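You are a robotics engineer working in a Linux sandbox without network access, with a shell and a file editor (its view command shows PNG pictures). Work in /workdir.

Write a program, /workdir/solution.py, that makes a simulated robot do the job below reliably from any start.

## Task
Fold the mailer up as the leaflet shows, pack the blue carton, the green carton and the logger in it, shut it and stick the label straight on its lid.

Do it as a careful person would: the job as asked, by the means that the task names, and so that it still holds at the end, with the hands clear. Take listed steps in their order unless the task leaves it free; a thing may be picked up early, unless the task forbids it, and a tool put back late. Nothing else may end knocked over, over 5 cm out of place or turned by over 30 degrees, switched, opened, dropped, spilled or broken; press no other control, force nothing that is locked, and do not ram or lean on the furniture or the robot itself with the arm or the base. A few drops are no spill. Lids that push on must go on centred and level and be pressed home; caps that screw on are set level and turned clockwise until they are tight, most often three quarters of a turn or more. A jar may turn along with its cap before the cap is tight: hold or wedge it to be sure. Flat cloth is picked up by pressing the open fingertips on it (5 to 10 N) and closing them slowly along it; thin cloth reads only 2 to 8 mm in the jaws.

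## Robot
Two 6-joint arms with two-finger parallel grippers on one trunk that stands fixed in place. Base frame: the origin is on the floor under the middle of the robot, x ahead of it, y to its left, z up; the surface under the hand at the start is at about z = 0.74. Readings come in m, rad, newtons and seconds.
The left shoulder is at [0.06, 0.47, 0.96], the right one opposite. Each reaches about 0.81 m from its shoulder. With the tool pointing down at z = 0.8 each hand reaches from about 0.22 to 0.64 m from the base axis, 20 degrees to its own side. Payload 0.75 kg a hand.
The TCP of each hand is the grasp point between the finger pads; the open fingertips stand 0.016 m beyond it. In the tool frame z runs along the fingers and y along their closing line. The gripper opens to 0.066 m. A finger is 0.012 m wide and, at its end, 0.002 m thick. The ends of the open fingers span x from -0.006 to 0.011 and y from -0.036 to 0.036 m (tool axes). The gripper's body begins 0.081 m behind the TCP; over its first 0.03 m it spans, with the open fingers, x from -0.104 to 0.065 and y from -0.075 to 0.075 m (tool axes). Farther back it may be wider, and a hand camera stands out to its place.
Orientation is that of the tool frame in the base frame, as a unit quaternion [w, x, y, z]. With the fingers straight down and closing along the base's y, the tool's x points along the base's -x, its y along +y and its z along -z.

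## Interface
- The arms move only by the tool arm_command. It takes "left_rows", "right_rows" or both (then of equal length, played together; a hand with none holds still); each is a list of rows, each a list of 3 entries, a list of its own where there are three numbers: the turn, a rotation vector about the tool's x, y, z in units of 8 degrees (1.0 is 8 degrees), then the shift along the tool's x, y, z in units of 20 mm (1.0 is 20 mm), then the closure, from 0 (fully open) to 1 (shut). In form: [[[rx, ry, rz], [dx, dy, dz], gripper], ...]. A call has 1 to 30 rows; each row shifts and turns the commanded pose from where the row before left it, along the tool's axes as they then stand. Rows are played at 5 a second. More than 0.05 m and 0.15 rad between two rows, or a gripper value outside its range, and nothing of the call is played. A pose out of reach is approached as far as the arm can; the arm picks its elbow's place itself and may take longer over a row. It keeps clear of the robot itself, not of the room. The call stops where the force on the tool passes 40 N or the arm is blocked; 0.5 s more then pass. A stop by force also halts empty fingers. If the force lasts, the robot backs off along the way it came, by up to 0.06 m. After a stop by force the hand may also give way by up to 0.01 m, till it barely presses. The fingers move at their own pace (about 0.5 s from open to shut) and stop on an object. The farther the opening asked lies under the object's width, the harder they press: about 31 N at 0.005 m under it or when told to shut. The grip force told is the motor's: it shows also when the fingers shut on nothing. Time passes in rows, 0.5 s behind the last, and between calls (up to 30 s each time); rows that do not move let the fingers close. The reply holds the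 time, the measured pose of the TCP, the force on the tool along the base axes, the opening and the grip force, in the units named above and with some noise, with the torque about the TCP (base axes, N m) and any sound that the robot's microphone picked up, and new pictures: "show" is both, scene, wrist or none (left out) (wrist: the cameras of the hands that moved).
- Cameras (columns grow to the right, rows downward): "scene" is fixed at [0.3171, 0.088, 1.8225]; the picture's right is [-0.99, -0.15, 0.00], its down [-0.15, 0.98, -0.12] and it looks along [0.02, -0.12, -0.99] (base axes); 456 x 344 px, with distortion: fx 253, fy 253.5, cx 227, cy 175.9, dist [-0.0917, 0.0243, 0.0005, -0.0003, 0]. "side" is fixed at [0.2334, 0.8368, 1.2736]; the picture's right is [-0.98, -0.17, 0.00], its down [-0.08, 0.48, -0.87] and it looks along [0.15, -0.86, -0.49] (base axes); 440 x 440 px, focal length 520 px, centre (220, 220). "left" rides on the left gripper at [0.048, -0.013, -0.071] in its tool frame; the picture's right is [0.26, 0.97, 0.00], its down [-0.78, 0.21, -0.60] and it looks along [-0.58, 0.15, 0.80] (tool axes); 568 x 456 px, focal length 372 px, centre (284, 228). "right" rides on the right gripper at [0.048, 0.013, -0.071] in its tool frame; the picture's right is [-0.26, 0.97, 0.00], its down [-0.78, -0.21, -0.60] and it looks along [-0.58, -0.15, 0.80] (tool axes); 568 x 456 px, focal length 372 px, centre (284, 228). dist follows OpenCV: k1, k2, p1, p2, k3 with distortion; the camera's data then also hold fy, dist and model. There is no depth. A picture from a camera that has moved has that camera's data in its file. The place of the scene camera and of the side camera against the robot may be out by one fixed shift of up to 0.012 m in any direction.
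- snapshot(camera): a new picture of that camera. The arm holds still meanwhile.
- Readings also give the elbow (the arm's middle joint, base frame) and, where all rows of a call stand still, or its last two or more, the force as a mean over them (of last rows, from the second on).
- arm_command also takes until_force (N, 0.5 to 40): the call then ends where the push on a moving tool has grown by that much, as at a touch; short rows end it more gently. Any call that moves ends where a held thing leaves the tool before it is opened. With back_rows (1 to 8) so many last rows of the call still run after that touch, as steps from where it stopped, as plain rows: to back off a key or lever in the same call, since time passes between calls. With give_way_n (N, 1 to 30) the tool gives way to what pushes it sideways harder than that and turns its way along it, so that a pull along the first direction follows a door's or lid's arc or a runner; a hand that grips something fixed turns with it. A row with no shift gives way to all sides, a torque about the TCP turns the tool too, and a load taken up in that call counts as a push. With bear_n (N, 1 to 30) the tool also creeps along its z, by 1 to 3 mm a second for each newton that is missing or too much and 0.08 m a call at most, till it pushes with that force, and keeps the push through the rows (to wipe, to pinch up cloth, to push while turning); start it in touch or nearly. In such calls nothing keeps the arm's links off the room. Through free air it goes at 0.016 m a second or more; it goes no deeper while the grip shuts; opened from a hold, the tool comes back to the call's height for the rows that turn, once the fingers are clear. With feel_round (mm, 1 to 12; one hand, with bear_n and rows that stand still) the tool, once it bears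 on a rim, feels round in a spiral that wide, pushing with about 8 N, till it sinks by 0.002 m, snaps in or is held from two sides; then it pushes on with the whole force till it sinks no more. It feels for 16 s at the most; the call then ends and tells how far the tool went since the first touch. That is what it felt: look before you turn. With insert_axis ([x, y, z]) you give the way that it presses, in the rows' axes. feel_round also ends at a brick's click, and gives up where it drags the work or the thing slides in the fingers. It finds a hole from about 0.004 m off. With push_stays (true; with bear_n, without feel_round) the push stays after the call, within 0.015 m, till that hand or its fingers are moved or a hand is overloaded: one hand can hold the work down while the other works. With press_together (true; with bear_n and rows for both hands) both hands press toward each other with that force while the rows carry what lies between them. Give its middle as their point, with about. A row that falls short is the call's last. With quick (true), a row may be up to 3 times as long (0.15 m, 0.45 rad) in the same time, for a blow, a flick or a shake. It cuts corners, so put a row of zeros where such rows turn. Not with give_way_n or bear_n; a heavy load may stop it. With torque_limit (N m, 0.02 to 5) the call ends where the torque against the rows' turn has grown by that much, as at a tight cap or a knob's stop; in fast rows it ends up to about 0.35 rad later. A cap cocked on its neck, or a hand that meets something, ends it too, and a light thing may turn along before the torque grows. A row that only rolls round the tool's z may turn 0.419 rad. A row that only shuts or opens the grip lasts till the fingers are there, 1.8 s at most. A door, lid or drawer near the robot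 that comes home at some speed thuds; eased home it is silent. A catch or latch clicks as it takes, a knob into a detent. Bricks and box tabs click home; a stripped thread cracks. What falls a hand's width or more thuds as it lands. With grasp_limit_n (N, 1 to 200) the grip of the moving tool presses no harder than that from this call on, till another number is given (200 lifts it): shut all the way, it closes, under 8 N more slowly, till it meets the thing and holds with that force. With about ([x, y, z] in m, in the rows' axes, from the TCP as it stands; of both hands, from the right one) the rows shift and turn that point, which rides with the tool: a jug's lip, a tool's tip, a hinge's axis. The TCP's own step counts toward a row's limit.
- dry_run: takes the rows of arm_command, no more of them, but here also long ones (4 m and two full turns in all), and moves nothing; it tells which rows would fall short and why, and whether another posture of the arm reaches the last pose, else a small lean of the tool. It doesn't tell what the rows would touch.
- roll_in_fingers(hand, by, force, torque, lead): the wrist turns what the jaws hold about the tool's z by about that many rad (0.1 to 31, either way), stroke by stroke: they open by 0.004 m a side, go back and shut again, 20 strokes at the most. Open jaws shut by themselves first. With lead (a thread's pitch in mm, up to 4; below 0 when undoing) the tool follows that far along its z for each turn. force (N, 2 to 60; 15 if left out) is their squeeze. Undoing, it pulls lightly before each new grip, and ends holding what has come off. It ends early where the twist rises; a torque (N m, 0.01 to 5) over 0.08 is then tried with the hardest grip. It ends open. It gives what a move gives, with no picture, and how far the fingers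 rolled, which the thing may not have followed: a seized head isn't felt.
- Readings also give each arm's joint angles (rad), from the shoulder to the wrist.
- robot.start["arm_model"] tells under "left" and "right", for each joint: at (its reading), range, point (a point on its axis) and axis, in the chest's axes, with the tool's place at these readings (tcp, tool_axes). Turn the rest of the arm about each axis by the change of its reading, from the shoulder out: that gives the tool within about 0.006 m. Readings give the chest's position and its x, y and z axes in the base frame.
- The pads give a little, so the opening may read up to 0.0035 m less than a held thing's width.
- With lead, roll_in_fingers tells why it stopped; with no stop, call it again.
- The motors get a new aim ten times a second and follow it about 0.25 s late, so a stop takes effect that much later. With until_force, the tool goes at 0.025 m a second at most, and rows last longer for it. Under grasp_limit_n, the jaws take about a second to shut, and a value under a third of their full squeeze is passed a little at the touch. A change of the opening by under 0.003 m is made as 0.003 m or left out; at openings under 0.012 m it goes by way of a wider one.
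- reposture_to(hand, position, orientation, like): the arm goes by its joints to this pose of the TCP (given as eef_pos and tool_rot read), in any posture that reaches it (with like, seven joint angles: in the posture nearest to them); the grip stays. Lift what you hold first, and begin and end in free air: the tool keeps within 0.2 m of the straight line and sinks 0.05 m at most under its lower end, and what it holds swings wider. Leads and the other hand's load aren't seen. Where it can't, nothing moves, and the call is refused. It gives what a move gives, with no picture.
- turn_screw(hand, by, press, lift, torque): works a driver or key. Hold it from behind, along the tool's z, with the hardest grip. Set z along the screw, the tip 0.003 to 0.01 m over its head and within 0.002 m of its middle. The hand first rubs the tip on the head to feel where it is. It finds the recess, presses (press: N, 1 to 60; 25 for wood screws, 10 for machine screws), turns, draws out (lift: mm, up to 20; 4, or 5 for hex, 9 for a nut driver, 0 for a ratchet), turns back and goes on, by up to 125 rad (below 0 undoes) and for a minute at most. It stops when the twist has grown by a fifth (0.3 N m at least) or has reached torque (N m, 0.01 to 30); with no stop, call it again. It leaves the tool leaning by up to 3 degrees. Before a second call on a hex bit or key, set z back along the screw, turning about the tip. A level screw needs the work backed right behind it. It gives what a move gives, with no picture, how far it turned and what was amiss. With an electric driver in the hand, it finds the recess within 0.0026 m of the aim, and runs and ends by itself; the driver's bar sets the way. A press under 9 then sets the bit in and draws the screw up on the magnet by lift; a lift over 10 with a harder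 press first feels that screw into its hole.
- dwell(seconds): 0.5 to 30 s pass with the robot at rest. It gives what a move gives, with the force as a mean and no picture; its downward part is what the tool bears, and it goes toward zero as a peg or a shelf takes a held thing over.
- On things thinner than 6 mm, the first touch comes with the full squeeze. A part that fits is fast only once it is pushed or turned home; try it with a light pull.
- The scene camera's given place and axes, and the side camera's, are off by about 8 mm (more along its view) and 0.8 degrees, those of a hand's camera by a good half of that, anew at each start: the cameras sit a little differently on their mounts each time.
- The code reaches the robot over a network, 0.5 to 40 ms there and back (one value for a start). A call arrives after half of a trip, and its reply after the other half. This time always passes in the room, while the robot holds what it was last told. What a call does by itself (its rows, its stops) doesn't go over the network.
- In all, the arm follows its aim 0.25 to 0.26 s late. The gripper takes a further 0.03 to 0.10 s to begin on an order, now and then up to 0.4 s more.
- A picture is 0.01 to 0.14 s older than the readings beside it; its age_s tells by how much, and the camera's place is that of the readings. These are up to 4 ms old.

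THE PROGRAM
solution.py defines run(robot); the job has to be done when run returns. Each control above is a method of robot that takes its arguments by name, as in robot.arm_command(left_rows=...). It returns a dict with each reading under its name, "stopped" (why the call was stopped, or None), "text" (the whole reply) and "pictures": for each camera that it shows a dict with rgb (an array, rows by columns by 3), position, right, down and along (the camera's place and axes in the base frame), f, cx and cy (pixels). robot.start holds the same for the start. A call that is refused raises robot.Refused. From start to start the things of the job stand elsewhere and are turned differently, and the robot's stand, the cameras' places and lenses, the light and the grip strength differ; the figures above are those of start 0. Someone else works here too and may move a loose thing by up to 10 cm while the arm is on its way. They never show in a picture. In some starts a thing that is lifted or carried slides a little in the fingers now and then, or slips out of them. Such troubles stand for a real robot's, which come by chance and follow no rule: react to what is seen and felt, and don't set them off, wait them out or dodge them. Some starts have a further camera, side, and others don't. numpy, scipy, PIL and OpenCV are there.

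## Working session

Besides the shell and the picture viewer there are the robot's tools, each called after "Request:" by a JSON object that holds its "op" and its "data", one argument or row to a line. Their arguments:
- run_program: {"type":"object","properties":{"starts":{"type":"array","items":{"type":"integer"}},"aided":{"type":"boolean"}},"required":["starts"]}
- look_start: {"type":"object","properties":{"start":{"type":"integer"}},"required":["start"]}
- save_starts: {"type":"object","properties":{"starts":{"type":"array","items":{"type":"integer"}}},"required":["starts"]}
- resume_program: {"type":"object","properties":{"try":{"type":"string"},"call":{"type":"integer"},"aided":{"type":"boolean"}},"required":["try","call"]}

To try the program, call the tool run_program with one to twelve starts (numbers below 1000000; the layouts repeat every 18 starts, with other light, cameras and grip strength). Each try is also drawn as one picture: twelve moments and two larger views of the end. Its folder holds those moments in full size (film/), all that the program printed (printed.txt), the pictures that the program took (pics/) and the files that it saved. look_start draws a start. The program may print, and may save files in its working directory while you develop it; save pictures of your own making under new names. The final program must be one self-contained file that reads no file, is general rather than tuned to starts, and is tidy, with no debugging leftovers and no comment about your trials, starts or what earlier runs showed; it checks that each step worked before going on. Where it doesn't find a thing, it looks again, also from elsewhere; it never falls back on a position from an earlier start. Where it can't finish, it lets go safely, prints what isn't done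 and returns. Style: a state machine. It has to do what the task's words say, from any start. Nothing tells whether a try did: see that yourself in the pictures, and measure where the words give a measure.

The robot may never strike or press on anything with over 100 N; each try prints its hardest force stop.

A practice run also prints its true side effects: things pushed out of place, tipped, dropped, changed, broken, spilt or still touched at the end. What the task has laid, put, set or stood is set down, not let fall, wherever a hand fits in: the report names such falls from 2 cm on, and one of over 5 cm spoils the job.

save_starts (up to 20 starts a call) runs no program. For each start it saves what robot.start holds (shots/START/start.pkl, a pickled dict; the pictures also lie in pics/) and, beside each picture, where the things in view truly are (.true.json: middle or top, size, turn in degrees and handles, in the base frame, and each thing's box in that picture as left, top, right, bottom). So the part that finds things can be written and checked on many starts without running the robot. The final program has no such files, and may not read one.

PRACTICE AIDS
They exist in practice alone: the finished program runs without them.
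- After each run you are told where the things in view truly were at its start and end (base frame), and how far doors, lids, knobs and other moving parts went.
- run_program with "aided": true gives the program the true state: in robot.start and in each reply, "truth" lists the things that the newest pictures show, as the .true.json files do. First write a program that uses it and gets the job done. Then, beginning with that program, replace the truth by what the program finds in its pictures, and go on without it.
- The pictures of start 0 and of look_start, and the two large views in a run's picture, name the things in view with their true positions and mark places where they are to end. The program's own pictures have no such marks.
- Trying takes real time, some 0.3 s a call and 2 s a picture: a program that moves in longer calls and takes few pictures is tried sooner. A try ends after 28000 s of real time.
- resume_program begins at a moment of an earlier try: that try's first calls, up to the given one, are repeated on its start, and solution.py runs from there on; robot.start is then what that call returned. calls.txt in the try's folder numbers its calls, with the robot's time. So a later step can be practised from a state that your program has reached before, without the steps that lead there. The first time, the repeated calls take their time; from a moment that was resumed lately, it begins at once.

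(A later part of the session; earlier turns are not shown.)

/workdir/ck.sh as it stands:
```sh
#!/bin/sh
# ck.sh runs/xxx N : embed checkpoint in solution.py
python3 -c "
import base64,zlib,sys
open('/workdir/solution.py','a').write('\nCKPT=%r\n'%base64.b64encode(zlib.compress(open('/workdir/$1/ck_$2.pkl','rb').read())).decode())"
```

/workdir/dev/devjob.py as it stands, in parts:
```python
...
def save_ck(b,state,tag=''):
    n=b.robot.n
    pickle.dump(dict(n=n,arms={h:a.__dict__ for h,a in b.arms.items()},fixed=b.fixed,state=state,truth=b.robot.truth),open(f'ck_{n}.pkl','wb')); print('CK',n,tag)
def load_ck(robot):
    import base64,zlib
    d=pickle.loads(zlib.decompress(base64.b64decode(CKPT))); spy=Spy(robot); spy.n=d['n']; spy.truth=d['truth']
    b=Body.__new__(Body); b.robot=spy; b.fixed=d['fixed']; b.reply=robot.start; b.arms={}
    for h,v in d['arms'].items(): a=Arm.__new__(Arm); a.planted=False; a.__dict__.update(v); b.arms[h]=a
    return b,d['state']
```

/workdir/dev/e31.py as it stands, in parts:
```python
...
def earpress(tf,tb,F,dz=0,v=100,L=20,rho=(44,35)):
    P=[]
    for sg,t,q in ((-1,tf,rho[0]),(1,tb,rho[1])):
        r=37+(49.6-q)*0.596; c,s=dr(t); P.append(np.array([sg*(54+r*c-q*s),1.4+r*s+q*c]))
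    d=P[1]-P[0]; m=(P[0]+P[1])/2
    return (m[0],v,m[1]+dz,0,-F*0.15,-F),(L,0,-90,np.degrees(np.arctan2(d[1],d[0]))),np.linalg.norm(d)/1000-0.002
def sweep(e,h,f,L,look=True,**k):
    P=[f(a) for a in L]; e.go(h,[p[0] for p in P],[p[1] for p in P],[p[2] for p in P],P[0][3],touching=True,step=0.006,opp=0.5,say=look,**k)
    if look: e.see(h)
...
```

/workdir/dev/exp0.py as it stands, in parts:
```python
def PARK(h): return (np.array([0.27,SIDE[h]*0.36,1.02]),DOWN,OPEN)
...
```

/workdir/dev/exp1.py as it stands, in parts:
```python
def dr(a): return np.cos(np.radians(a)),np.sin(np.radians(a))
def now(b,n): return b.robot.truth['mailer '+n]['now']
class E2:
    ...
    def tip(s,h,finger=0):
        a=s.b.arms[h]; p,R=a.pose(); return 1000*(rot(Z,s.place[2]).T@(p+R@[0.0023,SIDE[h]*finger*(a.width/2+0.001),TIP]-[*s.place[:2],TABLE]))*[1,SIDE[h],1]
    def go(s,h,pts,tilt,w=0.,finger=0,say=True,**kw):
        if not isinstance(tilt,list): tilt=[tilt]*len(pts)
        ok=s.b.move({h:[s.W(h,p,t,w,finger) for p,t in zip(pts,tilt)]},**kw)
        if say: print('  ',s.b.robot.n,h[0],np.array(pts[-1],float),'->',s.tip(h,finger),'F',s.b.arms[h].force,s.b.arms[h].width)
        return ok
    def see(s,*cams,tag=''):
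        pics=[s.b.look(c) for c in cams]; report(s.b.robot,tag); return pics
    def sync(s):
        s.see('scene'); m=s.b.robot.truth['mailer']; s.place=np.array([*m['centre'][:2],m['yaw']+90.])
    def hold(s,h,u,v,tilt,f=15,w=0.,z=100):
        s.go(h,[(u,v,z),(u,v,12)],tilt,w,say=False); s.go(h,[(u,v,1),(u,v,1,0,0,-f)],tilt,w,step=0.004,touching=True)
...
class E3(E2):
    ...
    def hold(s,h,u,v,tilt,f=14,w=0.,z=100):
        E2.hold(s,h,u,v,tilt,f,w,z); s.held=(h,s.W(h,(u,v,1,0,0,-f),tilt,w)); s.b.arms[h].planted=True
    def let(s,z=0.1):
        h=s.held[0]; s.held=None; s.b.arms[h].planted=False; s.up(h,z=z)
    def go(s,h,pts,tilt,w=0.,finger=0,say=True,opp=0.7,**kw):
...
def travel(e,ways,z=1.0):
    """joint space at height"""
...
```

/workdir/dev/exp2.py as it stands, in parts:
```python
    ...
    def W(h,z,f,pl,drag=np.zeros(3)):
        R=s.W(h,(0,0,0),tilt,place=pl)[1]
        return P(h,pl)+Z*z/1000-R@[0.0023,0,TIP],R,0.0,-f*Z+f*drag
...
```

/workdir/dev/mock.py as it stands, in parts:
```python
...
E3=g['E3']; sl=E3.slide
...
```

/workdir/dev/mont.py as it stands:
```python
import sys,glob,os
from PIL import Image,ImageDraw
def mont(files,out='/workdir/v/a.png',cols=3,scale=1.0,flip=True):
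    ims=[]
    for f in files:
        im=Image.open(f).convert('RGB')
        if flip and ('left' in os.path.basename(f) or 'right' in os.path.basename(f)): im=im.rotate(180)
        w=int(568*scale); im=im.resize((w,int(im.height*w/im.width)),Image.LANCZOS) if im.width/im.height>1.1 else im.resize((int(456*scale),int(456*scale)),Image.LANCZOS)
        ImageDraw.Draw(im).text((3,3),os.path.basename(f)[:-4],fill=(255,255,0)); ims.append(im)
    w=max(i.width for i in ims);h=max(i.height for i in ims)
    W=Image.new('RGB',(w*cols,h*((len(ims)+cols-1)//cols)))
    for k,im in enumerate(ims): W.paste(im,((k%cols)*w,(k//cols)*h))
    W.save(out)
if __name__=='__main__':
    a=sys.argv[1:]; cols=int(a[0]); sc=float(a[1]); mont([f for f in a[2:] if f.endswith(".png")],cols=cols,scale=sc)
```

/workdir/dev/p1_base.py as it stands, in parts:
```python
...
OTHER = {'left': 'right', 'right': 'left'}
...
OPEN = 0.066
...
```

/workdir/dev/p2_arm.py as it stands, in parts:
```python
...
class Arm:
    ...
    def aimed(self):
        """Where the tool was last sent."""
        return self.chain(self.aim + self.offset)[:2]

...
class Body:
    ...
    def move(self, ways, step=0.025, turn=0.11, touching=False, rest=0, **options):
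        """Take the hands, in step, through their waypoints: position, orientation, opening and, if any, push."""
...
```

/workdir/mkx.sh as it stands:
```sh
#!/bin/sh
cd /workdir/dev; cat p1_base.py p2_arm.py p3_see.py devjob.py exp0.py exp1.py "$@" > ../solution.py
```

```bash
cd /workdir; cut -c1-190 runs/056_start17/printed.txt | head -64 | sed 's/back=7[0-9] //; s/Rfear=7[0-9] //'
```

```text
[283]  front=75 Linner=10 Ltop=5 Rbear=79 tuck=14 | [0.415, 0.021, 0.741] 0.0 tilt 0
pinch 0.0018 [-5.8 -9.8  1.8]
[289]  front=75 Lfear=81 Louter=44 Rbear=79 Rinner=1 Rtop=5 tuck=14 | [0.42, 0.021, 0.742] 0.0 tilt 0
[ -5.8 -15.2   2.1]
[291]  front=74 Lfear=81 Louter=44 Rbear=79 Rinner=1 Rtop=5 | [0.413, 0.084, 0.743] 0.0 tilt 1
[294]  front=74 Lfear=81 Louter=44 Rbear=79 Rinner=1 Rtop=5 | [0.413, 0.085, 0.741] 0.0 tilt 0
   297 l [-10.  45.   1.   0.   0. -16.] -> [-12.2  45.3   1.6] F [-3.   2.4 22.6] w39.6
[298]  front=74 Lbear=79 Lfear=81 Linner=10 Louter=44 Ltop=5 Rinner=1 Rtop=5 | [0.414, 0.085, 0.741] 0.0 tilt 0
   300 r [ -6. 218.  -1.   0.   0.  -3.] -> [ -5.1 218.6  -1.7] F [ 1.6 -0.2 10.6] w65.3 | H [-13.2  45.4   1.5] [-2.3  2.6 23.9]
   301 r [ -6.  206.   -1.2   0.   -2.    0. ] -> [ -4.3 207.2  -1.8] F [-6.5 -8.5  6.8] w66.0 | H [-13.   45.5   1.5] [ 2.2  0.2 28.1]
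[302]  front=74 Lbear=79 Lfear=81 Louter=44 Ltop=5 Rinner=2 Rtop=6 | [0.414, 0.085, 0.741] 0.0 tilt 0
   303 r [ -6.  186.6  52.    0.   -1.9   0.5] -> [ -6.3 184.   51.3] F [-0.3 -0.5 -5.8] w65.8 | H [-13.   45.3   1.5] [ 0.9  0.1 27.5]
[304]  front=74 Lbear=79 Lfear=81 Louter=44 Ltop=5 Rinner=10 Router=20 Rtop=18 | [0.414, 0.085, 0.741] 0.0 tilt 0
   305 r [ -6.  146.   84.9   0.   -1.2   0.7] -> [ -4.1 145.5  85.3] F [-6.9 -9.4  0.1] w58.3 | H [-13.   45.3   1.5] [-1.5  2.  26.9]
[306]  front=74 Lbear=79 Lfear=81 Louter=44 Ltop=5 Rinner=10 Router=49 Rtop=18 | [0.414, 0.085, 0.741] 0.0 tilt 0
   307 r [-6.  87.3 94.5  0.  -1.4 -0.1] -> [-4.9 86.8 94.2] F [ -7.5 -11.5   1.1] w34.9 | H [-13.   45.4   1.6] [-0.6  2.1 26.8]
[308]  front=73 Lbear=79 Lfear=81 Louter=44 Ltop=5 Rfear=88 Rinner=9 Router=87 Rtop=16 | [0.414, 0.085, 0.741] 0.0 tilt 0
[312]  front=73 Lbear=79 Lfear=81 Linner=10 Louter=44 Ltop=5 Rfear=89 Rinner=3 Router=88 Rtop=15 | [0.414, 0.085, 0.741] 0.0 tilt 0
pinch 0.0018 [-1.6 -4.5  1.9]
[317]  front=74 Lfear=81 Louter=44 Rbear=79 Rinner=3 Router=46 Rtop=7 tuck=14 | [0.418, 0.086, 0.742] 1.0 tilt 0
[ 6.3 13.5 -5.5]
[319]  front=73 Lbear=79 Lfear=81 Louter=44 Rbear=79 Rinner=3 Router=46 Rtop=7 | [0.411, 0.032, 0.744] 1.0 tilt 2
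[322]  front=74 Lfear=81 Louter=44 Rbear=79 Rinner=3 Router=46 Rtop=7 | [0.411, 0.031, 0.741] 1.0 tilt 0
CK 322 
   326 r [ 6.6 99.  54.1  0.  -0.4 -3. ] -> [ 5.5 99.8 52.3] F [2.  0.7 6.8] w56.5
   327 r [ 6.6 86.  54.1  0.  -0.6 -4. ] -> [ 6.5 87.3 52.8] F [-6.4 -7.7  5.9] w56.5
[328]  front=75 Linner=10 Louter=44 Ltop=5 Rbear=101 Rfear=94 Rinner=3 Router=46 Rtop=7 tuck=14 | [0.411, 0.031, 0.741] 1.0 tilt 0
   329 r [  6.4  86.   53.4   0.   -1.5 -10. ] -> [ 6.2 84.9 51.4] F [ 6.4  5.5 14.7] w52.6
[330]  front=77 Linner=10 Ltop=5 Rbear=104 Rfear=97 Rinner=3 Router=46 Rtop=7 | [0.411, 0.031, 0.741] 1.0 tilt 0
   331 r [  5.8  86.   51.2   0.   -2.2 -15. ] -> [ 5.1 84.  49.2] F [ 7.1  5.9 17.9] w44.2
[332]  front=81 Linner=10 Ltop=5 Rbear=105 Rfear=98 Rinner=3 Router=46 Rtop=7 | [0.411, 0.031, 0.741] 1.0 tilt 0
   333 r [  5.   86.   47.7   0.   -2.7 -18. ] -> [ 3.8 89.2 46.3] F [ 8.2  5.2 10.6] w33.4
[334]  back=85 front=85 Linner=10 Ltop=5 Rbear=97 Rfear=92 Rinner=3 Rwing=-2 Router=46 Rtop=7 | [0.411, 0.031, 0.741] 1.0 tilt 0
   335 r [  4.6  86.   45.8   0.   -2.7 -18. ] -> [ 3.4 89.5 44.8] F [ 8.4  5.8 11.4] w29.3
[336]  back=86 front=87 Linner=10 Ltop=5 Rbear=96 Rfear=91 Rinner=3 Rwing=-2 Router=46 Rtop=7 | [0.411, 0.031, 0.741] 1.0 tilt 0
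[338]  back=86 front=87 Linner=10 Ltop=5 Rbear=96 Rfear=91 Rinner=3 Rwing=-2 Router=46 Rtop=7 | [0.411, 0.031, 0.741] 1.0 tilt 0
   340 l [-16. 125.  94.   0.  -2.   0.] -> [-16.  121.7  94.9] F [-5.7  4.   2. ] w51.9 | H [ 3.3 89.8 44.8] [ 5.1  0.4 12. ]
[341]  back=86 Lfear=87 Linner=12 Louter=69 Ltop=7 Rbear=96 Rfear=91 Rinner=3 Rwing=-2 Router=46 Rtop=7 | [0.411, 0.031, 0.741] 1.0 tilt 0
   342 l [-16.   53.8  66.5   0.   -1.5  -3. ] -> [-18.2  54.3  63.5] F [-5.2  6.1  4.7] w49.0 | H [ 3.2 89.8 44.8] [ 5.   2.  11.4]
[343]  Lbear=90 Lfear=90 Linner=28 Louter=90 Ltop=58 Rbear=96 Rfear=91 Rinner=3 Router=46 Rtop=7 | [0.41, 0.031, 0.741] 1.0 tilt 0
   344 l [-16.   56.   39.6   0.   -0.4  -2.6] -> [-15.6  56.6  37.8] F [-4.2  5.6  4.1] w40.8 | H [ 3.2 90.3 44.8] [ 7.1  3.7 11.9]
[345]  Lbear=90 Lfear=90 Linner=24 Louter=90 Ltop=97 Rbear=96 Rfear=91 Rinner=3 Router=46 Rtop=7 | [0.411, 0.031, 0.741] 1.0 tilt 0
   346 l [-16.   80.7  21.6   0.    0.   -3.5] -> [-13.9  77.   24.7] F [ 4.5 -7.5  0.1] w19.1 | H [ 3.3 90.7 44.8] [ 5.8  3.7 11.8]
[347]  Lbear=89 Lfear=89 Linner=70 Louter=89 Ltop=92 Rbear=96 Rfear=91 Rinner=3 Router=46 Rtop=7 | [0.411, 0.031, 0.741] 1.0 tilt 0
   348 l [-16.   92.4  22.    0.    0.   -3. ] -> [-14.8  88.   24.7] F [  6.1 -10.4  -2.8] w18.7 | H [ 2.9 90.6 44.8] [ 6.8  4.3 12.4]
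[349]  Lbear=89 Lfear=89 Linner=73 Louter=89 Ltop=90 Rbear=96 Rfear=91 Rinner=3 Router=46 Rtop=7 | [0.41, 0.031, 0.741] 1.0 tilt 0
   350 l [-16.   92.4  19.    0.    0.  -18. ] -> [-14.1  88.6  24.2] F [ 1.6 -3.5 28. ] w18.7 | H [ 3.  90.8 44.7] [ 5.7  3.2 12.2]
[351]  Lbear=89 Lfear=89 Linner=73 Louter=89 Ltop=90 Rbear=95 Rfear=90 Rinner=3 Router=46 Rtop=7 | [0.41, 0.031, 0.741] 1.0 tilt 0
[356]  front=77 Lbear=79 Lfear=81 Linner=42 Louter=50 Ltop=51 Rbear=93 Rfear=89 Rinner=3 Rwing=-2 Router=46 Rtop=7 | [0.407, 0.034, 0.741] 2.0 tilt 0
[357]  front=77 Lbear=79 Lfear=81 Linner=42 Louter=50 Ltop=51 Rinner=3 Rwing=-2 Rtop=7 | [0.407, 0.034, 0.741] 2.0 tilt 0
CK 357 
   360 l [-10.  52.   1.   0.   0. -16.] -> [-9.2 53.4  1.1] F [ 2.9 -3.1 21.8] w40.0
   362 r [-16. 125.  94.   0.  -2.   0.] -> [-18.3 122.2  94.4] F [-7.  -6.1  1.2] w51.7 | H [-9.3 53.4  1.1] [-0.1  1.5 23.2]
[363]  front=74 Lbear=79 Lfear=81 Linner=42 Louter=42 Ltop=51 lid=-1 Rfear=83 Rinner=5 Router=70 Rtop=10 | [0.408, 0.034, 0.741] 2.0 tilt 0
   364 r [-16.   53.8  66.5   0.   -1.5  -3. ] -> [-19.5  53.6  63.5] F [-4.7 -8.   5.3] w48.8 | H [-9.3 53.4  1.1] [ 0.5  0.1 20.9]
[365]  front=74 Lbear=79 Lfear=81 Linner=42 Louter=42 Rbear=100 Rfear=100 Rinner=24 Router=91 Rtop=62 | [0.408, 0.034, 0.741] 2.0 tilt 0
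   366 r [-16.   56.   39.6   0.   -0.4  -2.6] -> [-19.2  55.8  36.7] F [-5.  -6.6  4.9] w41.1 | H [-9.2 53.6  1.1] [ 3.1 -3.  22.4]
[367]  front=74 Lbear=79 Lfear=81 Linner=42 Louter=42 Rbear=96 Rfear=96 Rinner=79 Router=91 Rtop=52 | [0.408, 0.034, 0.741] 2.0 tilt 0
   368 r [-16.   80.7  21.6   0.    0.   -3.5] -> [-18.7  69.4  30.2] F [3.3 6.4 6. ] w24.3 | H [-9.1 53.7  1. ] [ 4.3 -2.1 22.7]
[369]  front=75 Lbear=79 Lfear=81 Linner=42 Louter=42 Rbear=91 Rfear=91 Rinner=107 Router=90 Rtop=44 | [0.408, 0.034, 0.741] 2.0 tilt 0
   370 r [-16.   92.4  22.    0.    0.   -3. ] -> [-19.   83.2  30.4] F [ 4.3 11.3 -0.1] w24.8 | H [-9.2 53.6  1.1] [ 2.  -3.3 23.4]
[371]  front=75 Lbear=79 Lfear=81 Linner=42 Louter=42 Rbear=89 Rfear=89 Rinner=109 Router=89 Rtop=42 | [0.408, 0.034, 0.741] 2.0 tilt 0
   372 r [-16.   92.4  19.    0.    0.  -18. ] -> [-19.4  83.4  28.5] F [-1.8 -2.2 28. ] w22.9 | H [-9.2 53.6  1. ] [ 2.3 -2.9 21.3]
[373]  front=76 Lbear=79 Lfear=81 Linner=42 Louter=42 Rbear=89 Rfear=89 Rinner=110 Router=89 Rtop=44 | [0.408, 0.034, 0.741] 2.0 tilt 0
```

```bash
cd /workdir; cat dev/e30.py; tail -22 dev/e29.py | cut -c1-220; tail -14 runs/051_start17/printed.txt | cut -c1-200; cat runs/052_start17/printed.txt | cut -c1-200
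```

```text
def run(robot):
    b,place=load_ck(robot); e=E3(b,place); h='left'; T=(10,10,90)
    print([k for k in robot.start.keys() if 'left' not in k and 'right' not in k])
    e.travel({'right':PARK('right'),h:e.W(h,(-5,92,110),T)})
    e.go(h,[(-5,92,66)],T); e.see('scene','side',h)
    for F in (4,10,16,24):
        e.go(h,[(-5,92,58,0,0,-F)],T,touching=True,step=0.003,rest=2); e.see('side')
    print(b.reply['text'])
    e.go(h,[(-5,92,58),(-5,92,120)],T,touching=True); e.travel({h:PARK(h)}); e.see('scene','side',h)
def run(robot):
    b,place=load_ck(robot); e=E3(b,place); h='left'; o='right'; HT=(8,0,-90); T=(30,10,0)
    e.held=(o,e.W(o,(-10,50,1,0,0,-16),HT,0.04))
    def sweep(f,L,look=True,**k):
        P=[f(a) for a in L]; e.go(h,[p[0] for p in P],[p[1] for p in P],[p[2] for p in P],P[0][3],touching=True,step=0.006,opp=0.5,**k)
        if look: e.see(h)
    e.go(h,[(U,150,92),(U,125,96,0,-2,0)],T,0.052,-1,touching=True,step=0.008)
    sweep(over,[0,15,30,45,60]); b.take(b.robot.dwell(seconds=4))
    sweep(over,[45,30,15,0],False); e.go(h,[(U,150,92)],T,0.052,-1); e.let(); e.see(h); e.sync()
    tf,tb=now(b,'front wall'),now(b,'back wall')
    def press(t,F,dz=0,**k):
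        p,T,w=earpress(tf+(88-tf)*t,tb+(88-tb)*t,F,dz,v=99.5); e.go(o,[p],T,w,**k); return e.W(o,p,T,w)
    press(0,0,60); press(0,0,8); e.see(o); save_ck(b,e.place)
    for t,F in ((0,4),(0.1,10),(0.3,16),(0.6,20),(0.85,22),(1,22)):
        H=press(t,F,touching=True,step=0.003); print('     ',e.tip(o,-1),e.tip(o,1)); e.see(o)
    e.held=(o,H); b.arms[o].planted=True; e.see('side'); save_ck(b,e.place)
    e.go(h,[(U,130,92),(U,112,96,0,-2,-1)],T,0.052,-1,touching=True,step=0.008); e.see(h)
    for L in ([0,15,30],[45,60,70,80],[90,100,110,120],[130,140,150],[160,170]): sweep(over,L)
    p,R=b.arms[h].aimed(); e.go(h,[(U,86.8,23)],(0,24,0),0.0094,-1,touching=True); e.see(h)
    p,R=b.arms[h].aimed(); b.move({h:[(p,R,0.0)]},rest=4,touching=True); print(b.arms[h].width,b.reply[h+'_gripper_force']); e.see(h,'side'); save_ck(b,e.place)
    b.move({h:[(p,R,0.03)]},rest=2,touching=True); e.see(h)
    b.move({h:[(p-0.08*R[:,2],R,0.03)]}); e.let(); e.see(h,'side'); e.sync(); save_ck(b,e.place)
   275 l [-16.   69.5  27.6   0.    0.   -1.5] -> [-12.1  71.9  25.6] F [0.  0.4 1.5] w25.5 | H [  3.2 110.2  40.6] [0.  0.5 5.1]
CUT
[276]  Lbear=90 Lfear=90 Linner=53 Louter=90 Ltop=99 Rbear=65 Rfear=66 Rwing=-7 Router=1 | [0.367, 0.022, 0.741] -1.0 tilt 0
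   277 l [-16.   80.9  23.5   0.    0.   -0.5] -> [-12.   80.   26.5] F [ 5.3 -7.9 -1.5] w17.5 | H [  4.6 109.6  41.4] [0.9 0.8 2.4]
[278]  Lbear=89 Lfear=89 Linner=76 Louter=89 Ltop=88 Rbear=67 Rfear=67 Rwing=-5 Router=1 | [0.367, 0.021, 0.741] -1.0 tilt 0
   279 l [-16.   86.8  23. ] -> [-12.7  84.2  27.6] F [ 3.  -6.9  0.7] w12.2 | H [  4.8 109.3  41.6] [2.3 0.5 3. ]
[280]  Lbear=90 Lfear=90 Linner=102 Louter=90 Ltop=71 Rbear=67 Rfear=68 Rwing=-4 Router=1 | [0.367, 0.021, 0.741] 0.0 tilt 0
0.0083 30.8
[283]  Lbear=90 Lfear=90 Linner=108 Louter=90 Ltop=72 Rbear=67 Rfear=68 Rwing=-3 Router=1 | [0.367, 0.021, 0.741] 0.0 tilt 0
CK 283 
[285]  Lbear=90 Lfear=90 Linner=103 Louter=90 Ltop=76 Rbear=67 Rfear=68 Rwing=-3 Router=1 | [0.367, 0.021, 0.741] 0.0 tilt 0
[289]  front=89 Lbear=90 Lfear=90 Linner=102 Louter=90 Ltop=77 Rbear=67 Rfear=66 Rwing=-1 Router=1 | [0.367, 0.021, 0.741] 0.0 tilt 0
[290]  front=89 Lfear=90 Linner=102 Louter=90 Ltop=77 Rbear=67 Rfear=66 Rwing=-1 tuck=14 | [0.367, 0.021, 0.741] 0.0 tilt 0
CK 290 
['stopped', 'text', 'time_s', 'chest position', 'chest axes', 'taken', 'truth', 'pictures', 'arm_model']
   292 l [-5. 92. 66.] -> [-5.1 92.9 65.6] F [ 0.7 -0.8  3.3] w0.0
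[295]  back=83 front=89 Lbear=90 Lfear=90 Linner=102 Louter=90 Ltop=77 lid=-1 Rbear=67 Rfear=66 Rwing=-1 tuck=14 | [0.367, 0.021, 0.741] 0.0 tilt 0
   296 l [-5. 92. 58.  0.  0. -4.] -> [-5.6 95.1 56.2] F [ 1.6 -1.1  8.2] w0.0
[297]  back=83 front=83 Lbear=89 Lfear=89 Linner=100 Louter=90 Ltop=79 lid=-1 tuck=14 | [0.367, 0.021, 0.741] 0.0 tilt 0
   > 298 heard: click, click
   298 l [ -5.  92.  58.   0.   0. -10.] -> [-5.3 95.8 56.1] F [-2.9  3.  14.8] w0.0
[299]  back=86 front=86 Lbear=89 Lfear=89 Linner=99 Louter=90 Ltop=80 lid=-1 tuck=14 | [0.367, 0.021, 0.743] 0.0 tilt 1
   300 l [ -5.  92.  58.   0.   0. -16.] -> [-5.3 95.9 56. ] F [ 2.6 -3.3 22.3] w0.0
[301]  back=87 front=87 Lbear=89 Lfear=89 Linner=98 Louter=90 Ltop=81 lid=-1 tuck=14 | [0.367, 0.021, 0.742] 0.0 tilt 1
   302 l [ -5.  92.  58.   0.   0. -24.] -> [-5.1 96.9 56. ] F [ 3.  -1.8 31.1] w0.0
[303]  back=88 front=88 Lbear=89 Lfear=89 Linner=96 Louter=90 Ltop=83 lid=-1 tuck=14 | [0.367, 0.021, 0.744] 0.0 tilt 1
time_s: 435.1
left_eef_pos: [0.3614, 0.1284, 0.8128]
left_tool_rot: [0.103, 0.664, 0.741, -0.02]
left_wrist_force: [3.0, -1.8, 31.1]
left_mean force: [2.78, -2.19, 30.29]
left_moment: [-0.13, -0.33, -0.11]
left_gripper_width: 0.0
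left_gripper_force: 25.4
left_joint angles: [0.84, 0.457, 0.0, 1.82, 0.028, 0.654, -0.642]
left_elbow: [0.1839, 0.3308, 1.203]
right_eef_pos: [0.2722, -0.3601, 1.0189]
right_tool_rot: [0.017, -0.029, 0.999, -0.01]
right_wrist_force: [4.6, 3.1, 0.9]
right_mean force: [4.15, 2.6, 0.78]
right_moment: [0.15, -0.07, 0.0]
right_gripper_width: 0.066
right_gripper_force: 0.1
right_joint angles: [0.506, -0.401, 0.0, 2.11, -0.033, 1.412, 0.452]
right_elbow: [0.005, -0.5001, 1.2591]
left joints allow a turn about the tool's z of: [2.443, -3.665]
chest position: [-0.0001, -0.0001, 0.9601]
chest axes: [[1.0, 0.0, 0.0004], [0.0, 1.0, 0.0001], [-0.0004, -0.0001, 1.0]]
   304 l [ -5.  92. 120.] -> [ -4.8  92.5 120.3] F [ 0.   0.2 -5.3] w0.0
[308]  back=88 front=88 Lbear=89 Lfear=89 Linner=96 Louter=90 Ltop=83 lid=-1 Rfear=66 Rwing=-1 tuck=14 | [0.367, 0.021, 0.741] 0.0 tilt 0
```

```bash
cd /workdir
cat > dev/e35.py <<'EOF'
def roll(e,h,first):
    b=e.b; o=OTHER[h]; T=(30,10,0)
    if first:
        tf,tb=now(b,'front wall'),now(b,'back wall')
        def press(t,F,dz=0,v=88,**k):
            p,T,w=earpress(tf+(88-tf)*t,tb+(88-tb)*t,F,dz,v=v); e.go(o,[p],T,w,say=False,**k); return e.W(o,p,T,w)
        p,HT,w=earpress(tf,tb,0,70,v=99); e.travel({o:e.W(o,p,HT,w),h:e.W(h,(U,190,120),T,0.052,-1)})
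        press(0,0,8,99); press(0,3,0,99,touching=True,step=0.003); press(0,4,0,86,touching=True,step=0.003)
        for t,F in ((0.1,10),(0.4,15),(0.8,18),(1,18)):
            H=press(t,F,0,86,touching=True,step=0.003)
        e.held=(o,H); b.arms[o].planted=True; e.see('scene')
    else:
        HT=(10,0,-90); e.travel({o:e.W(o,(-10,52,110),HT,0.04),h:e.W(h,(U,190,120),T,0.052,-1)}); e.hold(o,-10,52,HT,16,0.04)
    e.go(h,[(U,190,100),(U,185,62)],T,0.052,-1,say=False)
    e.go(h,[(U,150,90),(U,125,94,0,-2,0)],T,0.052,-1,touching=True,step=0.008,say=False)
    sweep(e,h,over,[0,15,30,45,60,70,80,90,100,110,120],False); sweep(e,h,over,[130,140,150,160,170])
    T=(0,24,0)
    e.go(h,[(U,92.4,23,0,0,0)],T,0.0,touching=True,rest=4); e.see(h)
    e.go(h,[(U,92.4,22,0,0,-14)],T,0.0,touching=True,rest=3); e.see(h)
    e.go(h,[(U,92.4,23)]*2,T,[0.0,0.03],touching=True,rest=2,say=False)
    p,R=b.arms[h].aimed(); b.move({h:[(p-0.06*R[:,2],R,0.03)]}); e.see(h)
    e.let(); e.see(h,'side'); e.sync(); save_ck(b,e.place)
    T=(10,10,90); e.travel({o:PARK(o),h:e.W(h,(-5,92,110),T)}); e.go(h,[(-5,92,66)],T,say=False)
    e.go(h,[(-5,92,58),(-5,92,58,0,0,-20)],T,touching=True,step=0.003,rest=2)
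    e.go(h,[(-5,92,58),(-5,92,120)],T,touching=True,say=False); e.see(h,'side'); e.sync(); save_ck(b,e.place)
def run(robot):
    b,place=load_ck(robot); e=E3(b,place); e.sync()
    roll(e,'left',True); roll(e,'right',False)
EOF
./mkx.sh exp2.py e31.py e35.py && ./ck.sh runs/056_start17 322 && python3 dev/mock.py
```

```text
mock ok 61 calls 345 rows
```

Request:
{"op": "resume_program", "data": {
  "try": "056_start17",
  "call": 322,
  "aided": true
}}

```text
start 17: the program ran to its end; ended at 621 s after 61 calls; force stops 0; side effects: none; picture: runs/057_start17/film.png
truly, at the start (base frame, m): mailer middle [0.34, 0.048, 0.741], turned -90.0 degrees; blue carton middle [0.439, 0.474, 0.763], turned -26.0 degrees; mailer inside top [0.344, 0.048, 0.743], turned -90.0 degrees; green carton middle [0.406, 0.407, 0.758], turned -26.0 degrees; logger middle [0.374, 0.342, 0.757], turned -26.0 degrees; label middle [0.359, -0.316, 0.815], turned -83.0 degrees; mailer front wall middle [0.258, 0.048, 0.741], turned to -0.0 degrees (shut 90.0, open 0.0); mailer right front ear middle [0.26, -0.068, 0.741], turned to -0.0 degrees (shut 90.0, open 0.0); mailer right outer wall middle [0.34, -0.075, 0.741], turned to -0.0 degrees (shut 90.0, open 0.0); mailer right wall top middle [0.34, -0.106, 0.741], turned to 0.0 degrees (shut 90.0, open 0.0); mailer back wall middle [0.421, 0.049, 0.741], turned to -0.0 degrees (shut 90.0, open 0.0); mailer right inner wall middle [0.34, -0.136, 0.741], turned to 0.0 degrees (shut 90.0, open 0.0); mailer right back ear middle [0.42, -0.067, 0.741], turned to 0.0 degrees (shut 90.0, open 0.0); mailer left front ear middle [0.259, 0.164, 0.741], turned to -0.0 degrees (shut 90.0, open 0.0); mailer left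 outer wall middle [0.339, 0.172, 0.741], turned to -0.0 degrees (shut 90.0, open 0.0); mailer left wall top middle [0.339, 0.203, 0.741], turned to 0.0 degrees (shut 90.0, open 0.0)
truly, at the end (base frame, m): mailer middle [0.409, 0.033, 0.741], turned -89.0 degrees; blue carton middle [0.439, 0.474, 0.763], turned -26.0 degrees; mailer inside top [0.413, 0.033, 0.743], turned -89.0 degrees; green carton middle [0.406, 0.407, 0.758], turned -26.0 degrees; logger middle [0.374, 0.342, 0.757], turned -26.0 degrees; label middle [0.359, -0.316, 0.815], turned -83.0 degrees; mailer right inner wall middle [0.412, -0.082, 0.806], turned to 64.1 degrees (shut 90.0, open 0.0); mailer right lid wing middle [0.493, -0.07, 0.846], turned to -1.4 degrees (shut 90.0, open 0.0); mailer right wall top middle [0.412, -0.102, 0.785], turned to 28.3 degrees (shut 90.0, open 0.0); mailer right front ear middle [0.373, -0.065, 0.772], turned to 77.5 degrees (shut 90.0, open 0.0); mailer right back ear middle [0.449, -0.063, 0.772], turned to 78.5 degrees (shut 90.0, open 0.0); mailer right outer wall middle [0.412, -0.082, 0.761], turned to 46.1 degrees (shut 90.0, open 0.0); mailer lid middle [0.49, 0.035, 0.846], turned to -1.3 degrees (shut 90.0, open 0.0); mailer tuck flap middle [0.504, 0.035, 0.92], turned to 14.4 degrees (shut 90.0, open 0.0); mailer front wall middle [0.349, 0.032, 0.768], turned to 76.0 degrees (shut 90.0, open 0.0); mailer back wall middle [0.47, 0.035, 0.768], turned to 76.1 degrees (shut 90.0, open 0.0)
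truly, parts that move: mailer front wall turns from 90 (shut) to 0 (open) degrees: -0 at the start, -0 to 85.9 on the way, 76 at the end; mailer right front ear turns from 90 (shut) to 0 (open) degrees: -0 at the start, -0 to 103 on the way, 77.5 at the end; mailer right outer wall turns from 90 (shut) to 0 (open) degrees: -0 at the start, -0 to 93.6 on the way, 46.1 at the end; mailer right wall top turns from 90 (shut) to 0 (open) degrees: 0 at the start, 0 to 53.8 on the way, 28.3 at the end; mailer back wall turns from 90 (shut) to 0 (open) degrees: -0 at the start, -0 to 85.6 on the way, 76.1 at the end; mailer right inner wall turns from 90 (shut) to 0 (open) degrees: 0 at the start, 0 to 113.5 on the way, 64.1 at the end; mailer right back ear turns from 90 (shut) to 0 (open) degrees: 0 at the start, 0 to 105.5 on the way, 78.5 at the end; mailer left front ear turns from 90 (shut) to 0 (open) degrees: -0 at the start, -0 to 89.9 on the way, 81.1 at the end
op=83 Rbear=94 Rfear=88 Rinner=3 Router=46 Rtop=7 | [0.41, 0.031, 0.741] 0.0 tilt 0
[345]  Lbear=89 Lfear=84 Linner=46 Louter=51 Ltop=51 Rbear=93 Rfear=88 Rinner=3 Rwing=-2 Router=45 Rtop=7 | [0.408, 0.032, 0.742] 1.0 tilt 0
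[348]  front=77 Lbear=79 Lfear=81 Linner=45 Louter=50 Ltop=51 Rinner=3 Rwing=-2 Rtop=7 | [0.408, 0.034, 0.741] 1.0 tilt 0
[349]  front=77 Lbear=79 Lfear=81 Linner=45 Louter=50 Ltop=51 Rinner=3 Rwing=-2 Rtop=7 | [0.408, 0.034, 0.741] 1.0 tilt 0
CK 349 
   352 l [ -5.  92.  58.   0.   0. -20.] -> [-3.1 94.3 59.4] F [ 2.5 -1.7 28.5] w0.0
[355]  back=77 front=77 Lbear=79 Lfear=81 Linner=45 Louter=48 Ltop=51 lid=-1 tuck=14 | [0.408, 0.034, 0.741] 1.0 tilt 0
[356]  back=77 front=77 Lbear=79 Lfear=81 Linner=45 Louter=48 Ltop=51 lid=-1 tuck=14 | [0.408, 0.034, 0.741] 1.0 tilt 0
CK 356 
   360 l [-10.  52.   1.   0.   0. -16.] -> [-10.2  53.7   1.1] F [ 4.  -2.7 22.9] w39.9
   364 r [-16.   80.7  21.6   0.    0.   -3.5] -> [-18.6  68.7  32.2] F [2.5 8.2 6. ] w25.0 | H [-10.1  53.8   1.1] [-4.5  2.6 22.3]
[365]  back=76 front=74 Lbear=79 Lfear=81 Linner=45 Louter=40 Ltop=51 lid=-1 Rbear=94 Rfear=94 Rinner=105 Rwing=-2 Router=91 Rtop=44 tuck=14 | [0.408, 0.034, 0.741] 1.0 tilt 0
   366 r [-16.   92.4  23.    0.    0.    0. ] -> [-18.5  84.3  31.8] F [ 3.5  9.4 -0.6] w22.9 | H [-10.2  53.8   1.1] [-3.9  2.9 24.1]
[367]  front=75 Lbear=79 Lfear=81 Linner=45 Louter=40 Rbear=89 Rfear=89 Rinner=111 Router=89 Rtop=41 | [0.408, 0.034, 0.741] 1.0 tilt 0
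   368 r [-16.   92.4  22.    0.    0.  -14. ] -> [-18.9  84.5  31.1] F [-2.3 -1.4 23.8] w21.6 | H [-10.1  53.7   1. ] [-2.6  1.6 23.3]
[369]  front=76 Lbear=79 Lfear=81 Linner=45 Louter=40 Rbear=89 Rfear=89 Rinner=114 Router=89 Rtop=40 | [0.408, 0.034, 0.741] 1.0 tilt 0
[372]  front=76 Lbear=79 Lfear=81 Linner=45 Louter=40 Ltop=51 Rbear=89 Rfear=78 Rinner=68 Router=58 Rtop=29 | [0.408, 0.034, 0.741] 1.0 tilt 0
[375]  Lbear=79 Lfear=81 Linner=45 lid=-1 Rbear=79 Rfear=78 Rinner=64 Router=52 Rtop=28 | [0.409, 0.033, 0.741] 1.0 tilt 0
[376]  Lbear=79 Lfear=81 Linner=45 lid=-1 Rbear=79 Rfear=78 Rinner=64 Router=52 Rtop=28 | [0.409, 0.033, 0.741] 1.0 tilt 0
CK 376 
   379 r [ -5.  92.  58.   0.   0. -20.] -> [-4.5 91.5 61. ] F [ 5.7  7.5 28.2] w0.0
[382]  back=76 front=76 lid=-1 Rbear=78 Rfear=78 Rinner=64 Rwing=-1 Router=46 Rtop=28 tuck=14 | [0.409, 0.033, 0.741] 1.0 tilt 0
[383]  back=76 front=76 lid=-1 Rbear=78 Rfear=78 Rinner=64 Rwing=-1 Router=46 Rtop=28 tuck=14 | [0.409, 0.033, 0.741] 1.0 tilt 0
CK 383
```

```bash
cd /workdir; cut -c1-190 runs/057_start17/printed.txt | head -12 | sed 's/back=7[0-9] //; s/Rfear=7[0-9] //'; ls runs/057_start17/pics | head -12 | tr '\n' ' '; python3 dev/mont.py 2 1 $(ls runs/057_start17/pics/*left.png | head -4)
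```

```text
[323]  front=74 Lfear=81 Rbear=79 Rinner=3 Router=46 Rtop=7 | [0.411, 0.031, 0.741] 1.0 tilt 0
[333]  back=86 front=86 Linner=10 Louter=44 Ltop=5 Rbear=96 Rfear=90 Rinner=3 Rwing=-2 Router=46 Rtop=7 tuck=14 | [0.41, 0.032, 0.742] 0.0 tilt 0
   337 l [-16.   80.7  21.6   0.    0.   -3.5] -> [-14.1  77.2  24.9] F [ 4.5 -6.7 -0.4] w18.9 | H [ 2.9 92.2 44.8] [ 0.3 -2.7 11.8]
[338]  back=86 Lbear=89 Lfear=89 Linner=71 Louter=89 Ltop=92 Rbear=94 Rfear=88 Rinner=3 Rwing=-2 Router=46 Rtop=7 | [0.411, 0.031, 0.741] 0.0 tilt 0
   339 l [-16.   92.4  23.    0.    0.    0. ] -> [-14.2  88.4  25.6] F [ 5.1 -7.3 -3.6] w16.9 | H [ 2.7 92.  44.9] [ 0.2 -3.4 12.4]
[340]  Lbear=89 Lfear=89 Linner=80 Louter=89 Ltop=85 Rbear=94 Rfear=89 Rinner=3 Router=46 Rtop=7 | [0.41, 0.031, 0.742] 0.0 tilt 0
   341 l [-16.   92.4  22.    0.    0.  -14. ] -> [-14.3  89.4  24.6] F [ 1.8 -3.5 22.8] w16.3 | H [ 2.7 92.  44.7] [ 2.3 -1.2 12.1]
[342]  Lbear=89 Lfear=89 Linner=83 Louter=89 Ltop=83 Rbear=94 Rfear=88 Rinner=3 Router=46 Rtop=7 | [0.41, 0.031, 0.741] 0.0 tilt 0
[345]  Lbear=89 Lfear=84 Linner=46 Louter=51 Ltop=51 Rbear=93 Rfear=88 Rinner=3 Rwing=-2 Router=45 Rtop=7 | [0.408, 0.032, 0.742] 1.0 tilt 0
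[348]  front=77 Lbear=79 Lfear=81 Linner=45 Louter=50 Ltop=51 Rinner=3 Rwing=-2 Rtop=7 | [0.408, 0.034, 0.741] 1.0 tilt 0
[349]  front=77 Lbear=79 Lfear=81 Linner=45 Louter=50 Ltop=51 Rinner=3 Rwing=-2 Rtop=7 | [0.408, 0.034, 0.741] 1.0 tilt 0
CK 349 
383_scene.json 383_scene.png 384_scene.json 384_scene.png 394_scene.json 394_scene.png 399_left.json 399_left.png 401_left.json 401_left.png 403_left.json 403_left.png 
```

View /workdir/v/a.png

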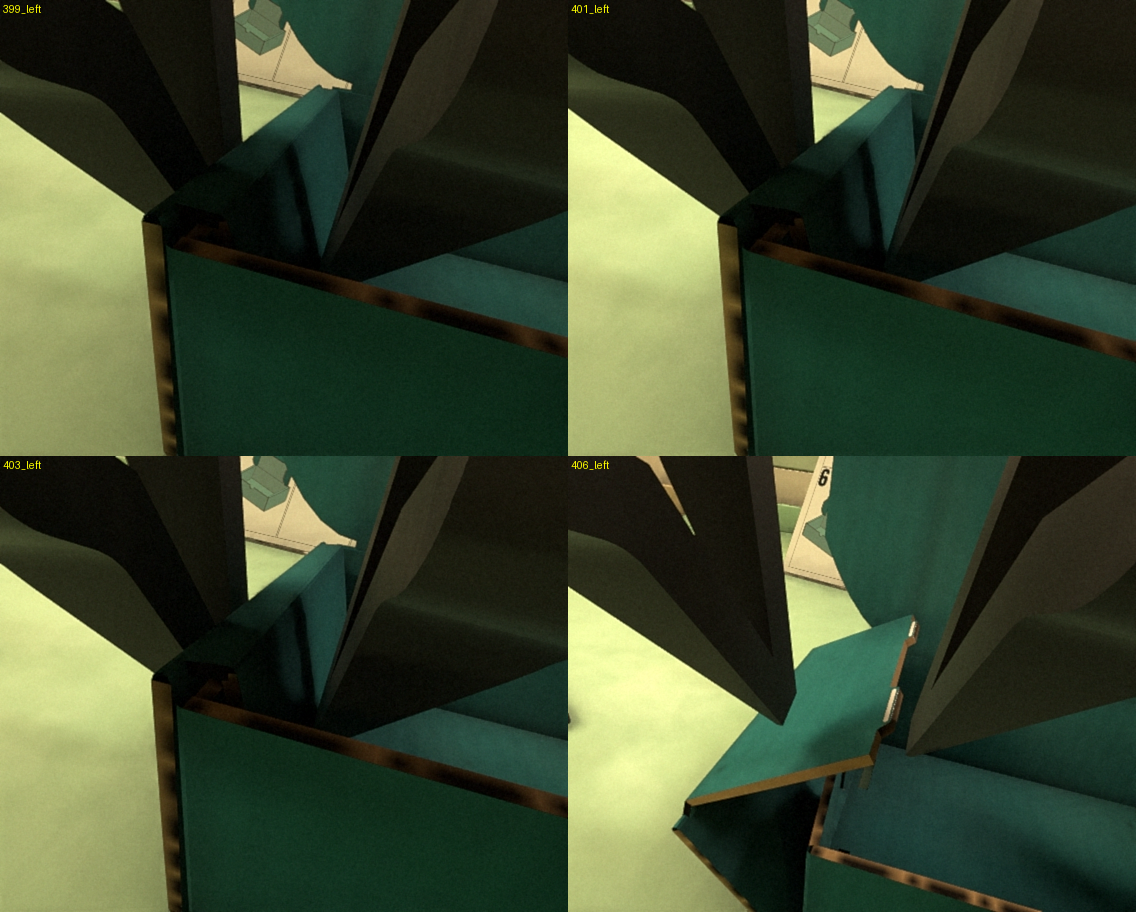

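```bash
cd /workdir; cat > dev/e35.py <<'EOF'
def over(b):
    c,s=dr(b); r=np.interp(b,(0,90,120,160),(38,38,40,43)); hv=np.interp(b,(20,100),(95.8,89.2)); hz=np.interp(b,(20,100),(62,56))
    v,z=hv-r*s+2.4*c,hz+r*c+2.4*s; L=np.interp(b,(70,90,120,150,160),(30,25,10,-4,-10))
    outer=np.interp(b,(60,85),(103,98))+max(0,-np.tan(np.radians(L)))*(57-z)
    w=np.clip(((outer-v)/dr(L)[0]-2)/1000,0,OPEN) if b>55 else 0.052
    return (np.interp(b,(90,150),(U,-9)),v,z,0,-3*max(c,0)-np.interp(b,(60,90,130),(0,1.5,0)),-3*s-np.interp(b,(120,150),(0,2))),(L,np.interp(b,(0,60,90,120),(10,13,17,24)),0),w,-1
def pinch(e,h,L,w,F=0,dz=0,**k):
    c,s=dr(L); p,R,_,P=e.W(h,(-9,98.2-44*min(s,0),57-44*c+dz,0,0,-F),(L,24,0),w/1000,1)
    e.b.move({h:[(p,R,0.0,P)]},touching=True,turn=0.04,**k); a=e.b.arms[h]
    print('  ',e.b.robot.n,'pinch',L,'in',e.tip(h,-1),'out',e.tip(h,1),'F',a.force,'w%.1f'%(a.width*1000)); e.see(h); return a.width*1000
def roll(e,h,first):
    b=e.b; o=OTHER[h]; T=(30,10,0)
    if first:
        tf,tb=now(b,'front wall'),now(b,'back wall')
        def press(t,F,dz=0,v=88,**k):
            p,T,w=earpress(tf+(88-tf)*t,tb+(88-tb)*t,F,dz,v=v); e.go(o,[p],T,w,say=False,**k); return e.W(o,p,T,w)
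        p,HT,w=earpress(tf,tb,0,70,v=99); e.travel({o:e.W(o,p,HT,w),h:e.W(h,(U,190,120),T,0.052,-1)})
        press(0,0,8,99); press(0,3,0,99,touching=True,step=0.003); press(0,4,0,86,touching=True,step=0.003)
        for t,F in ((0.1,10),(0.4,15),(0.8,18),(1,18)):
            H=press(t,F,0,86,touching=True,step=0.003)
        e.held=(o,H); b.arms[o].planted=True
    else:
        HT=(10,0,-90); e.travel({o:e.W(o,(-10,52,110),HT,0.04),h:e.W(h,(U,190,120),T,0.052,-1)}); e.hold(o,-10,52,HT,16,0.04)
    e.go(h,[(U,190,100),(U,185,62)],T,0.052,-1,say=False)
    e.go(h,[(U,150,90),(U,125,94,0,-2,0)],T,0.052,-1,touching=True,step=0.008,say=False)
    sweep(e,h,over,[0,15,30,45,60,70,80,90,100,110,120],False); sweep(e,h,over,[130,140,150,160])
    w=b.arms[h].width*1000
    w=pinch(e,h,-10,w-2,rest=3); save_ck(b,e.place)
    for L in (-6,-2,2,6): w=pinch(e,h,L,w-2,rest=1)
    for L in (0,-8): w=pinch(e,h,L,w,12,rest=1)
    p,R=b.arms[h].aimed(); b.move({h:[(p,R,0.0),(p,R,0.03)]},touching=True,rest=2); b.move({h:[(p-0.07*R[:,2],R,0.03)]}); e.see(h)
    e.let(); e.see('side'); e.sync(); save_ck(b,e.place)
    if now(b,h+' outer wall')<80: raise SystemExit
    T=(10,10,90); e.travel({o:PARK(o),h:e.W(h,(-5,92,110),T)}); e.go(h,[(-5,92,66)],T,say=False)
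    e.go(h,[(-5,92,58),(-5,92,58,0,0,-20)],T,touching=True,step=0.003,rest=2)
    e.go(h,[(-5,92,58),(-5,92,120)],T,touching=True,say=False); e.see(h,'side'); e.sync(); save_ck(b,e.place)
def run(robot):
    b,place=load_ck(robot); e=E3(b,place); e.sync()
    try: roll(e,'left',True); roll(e,'right',False)
    except SystemExit: pass
EOF
./mkx.sh exp2.py e31.py e35.py && ./ck.sh runs/056_start17 322 && python3 dev/mock.py "{'left outer wall':90,'right outer wall':90}"
```

```text
mock ok 78 calls 367 rows
```

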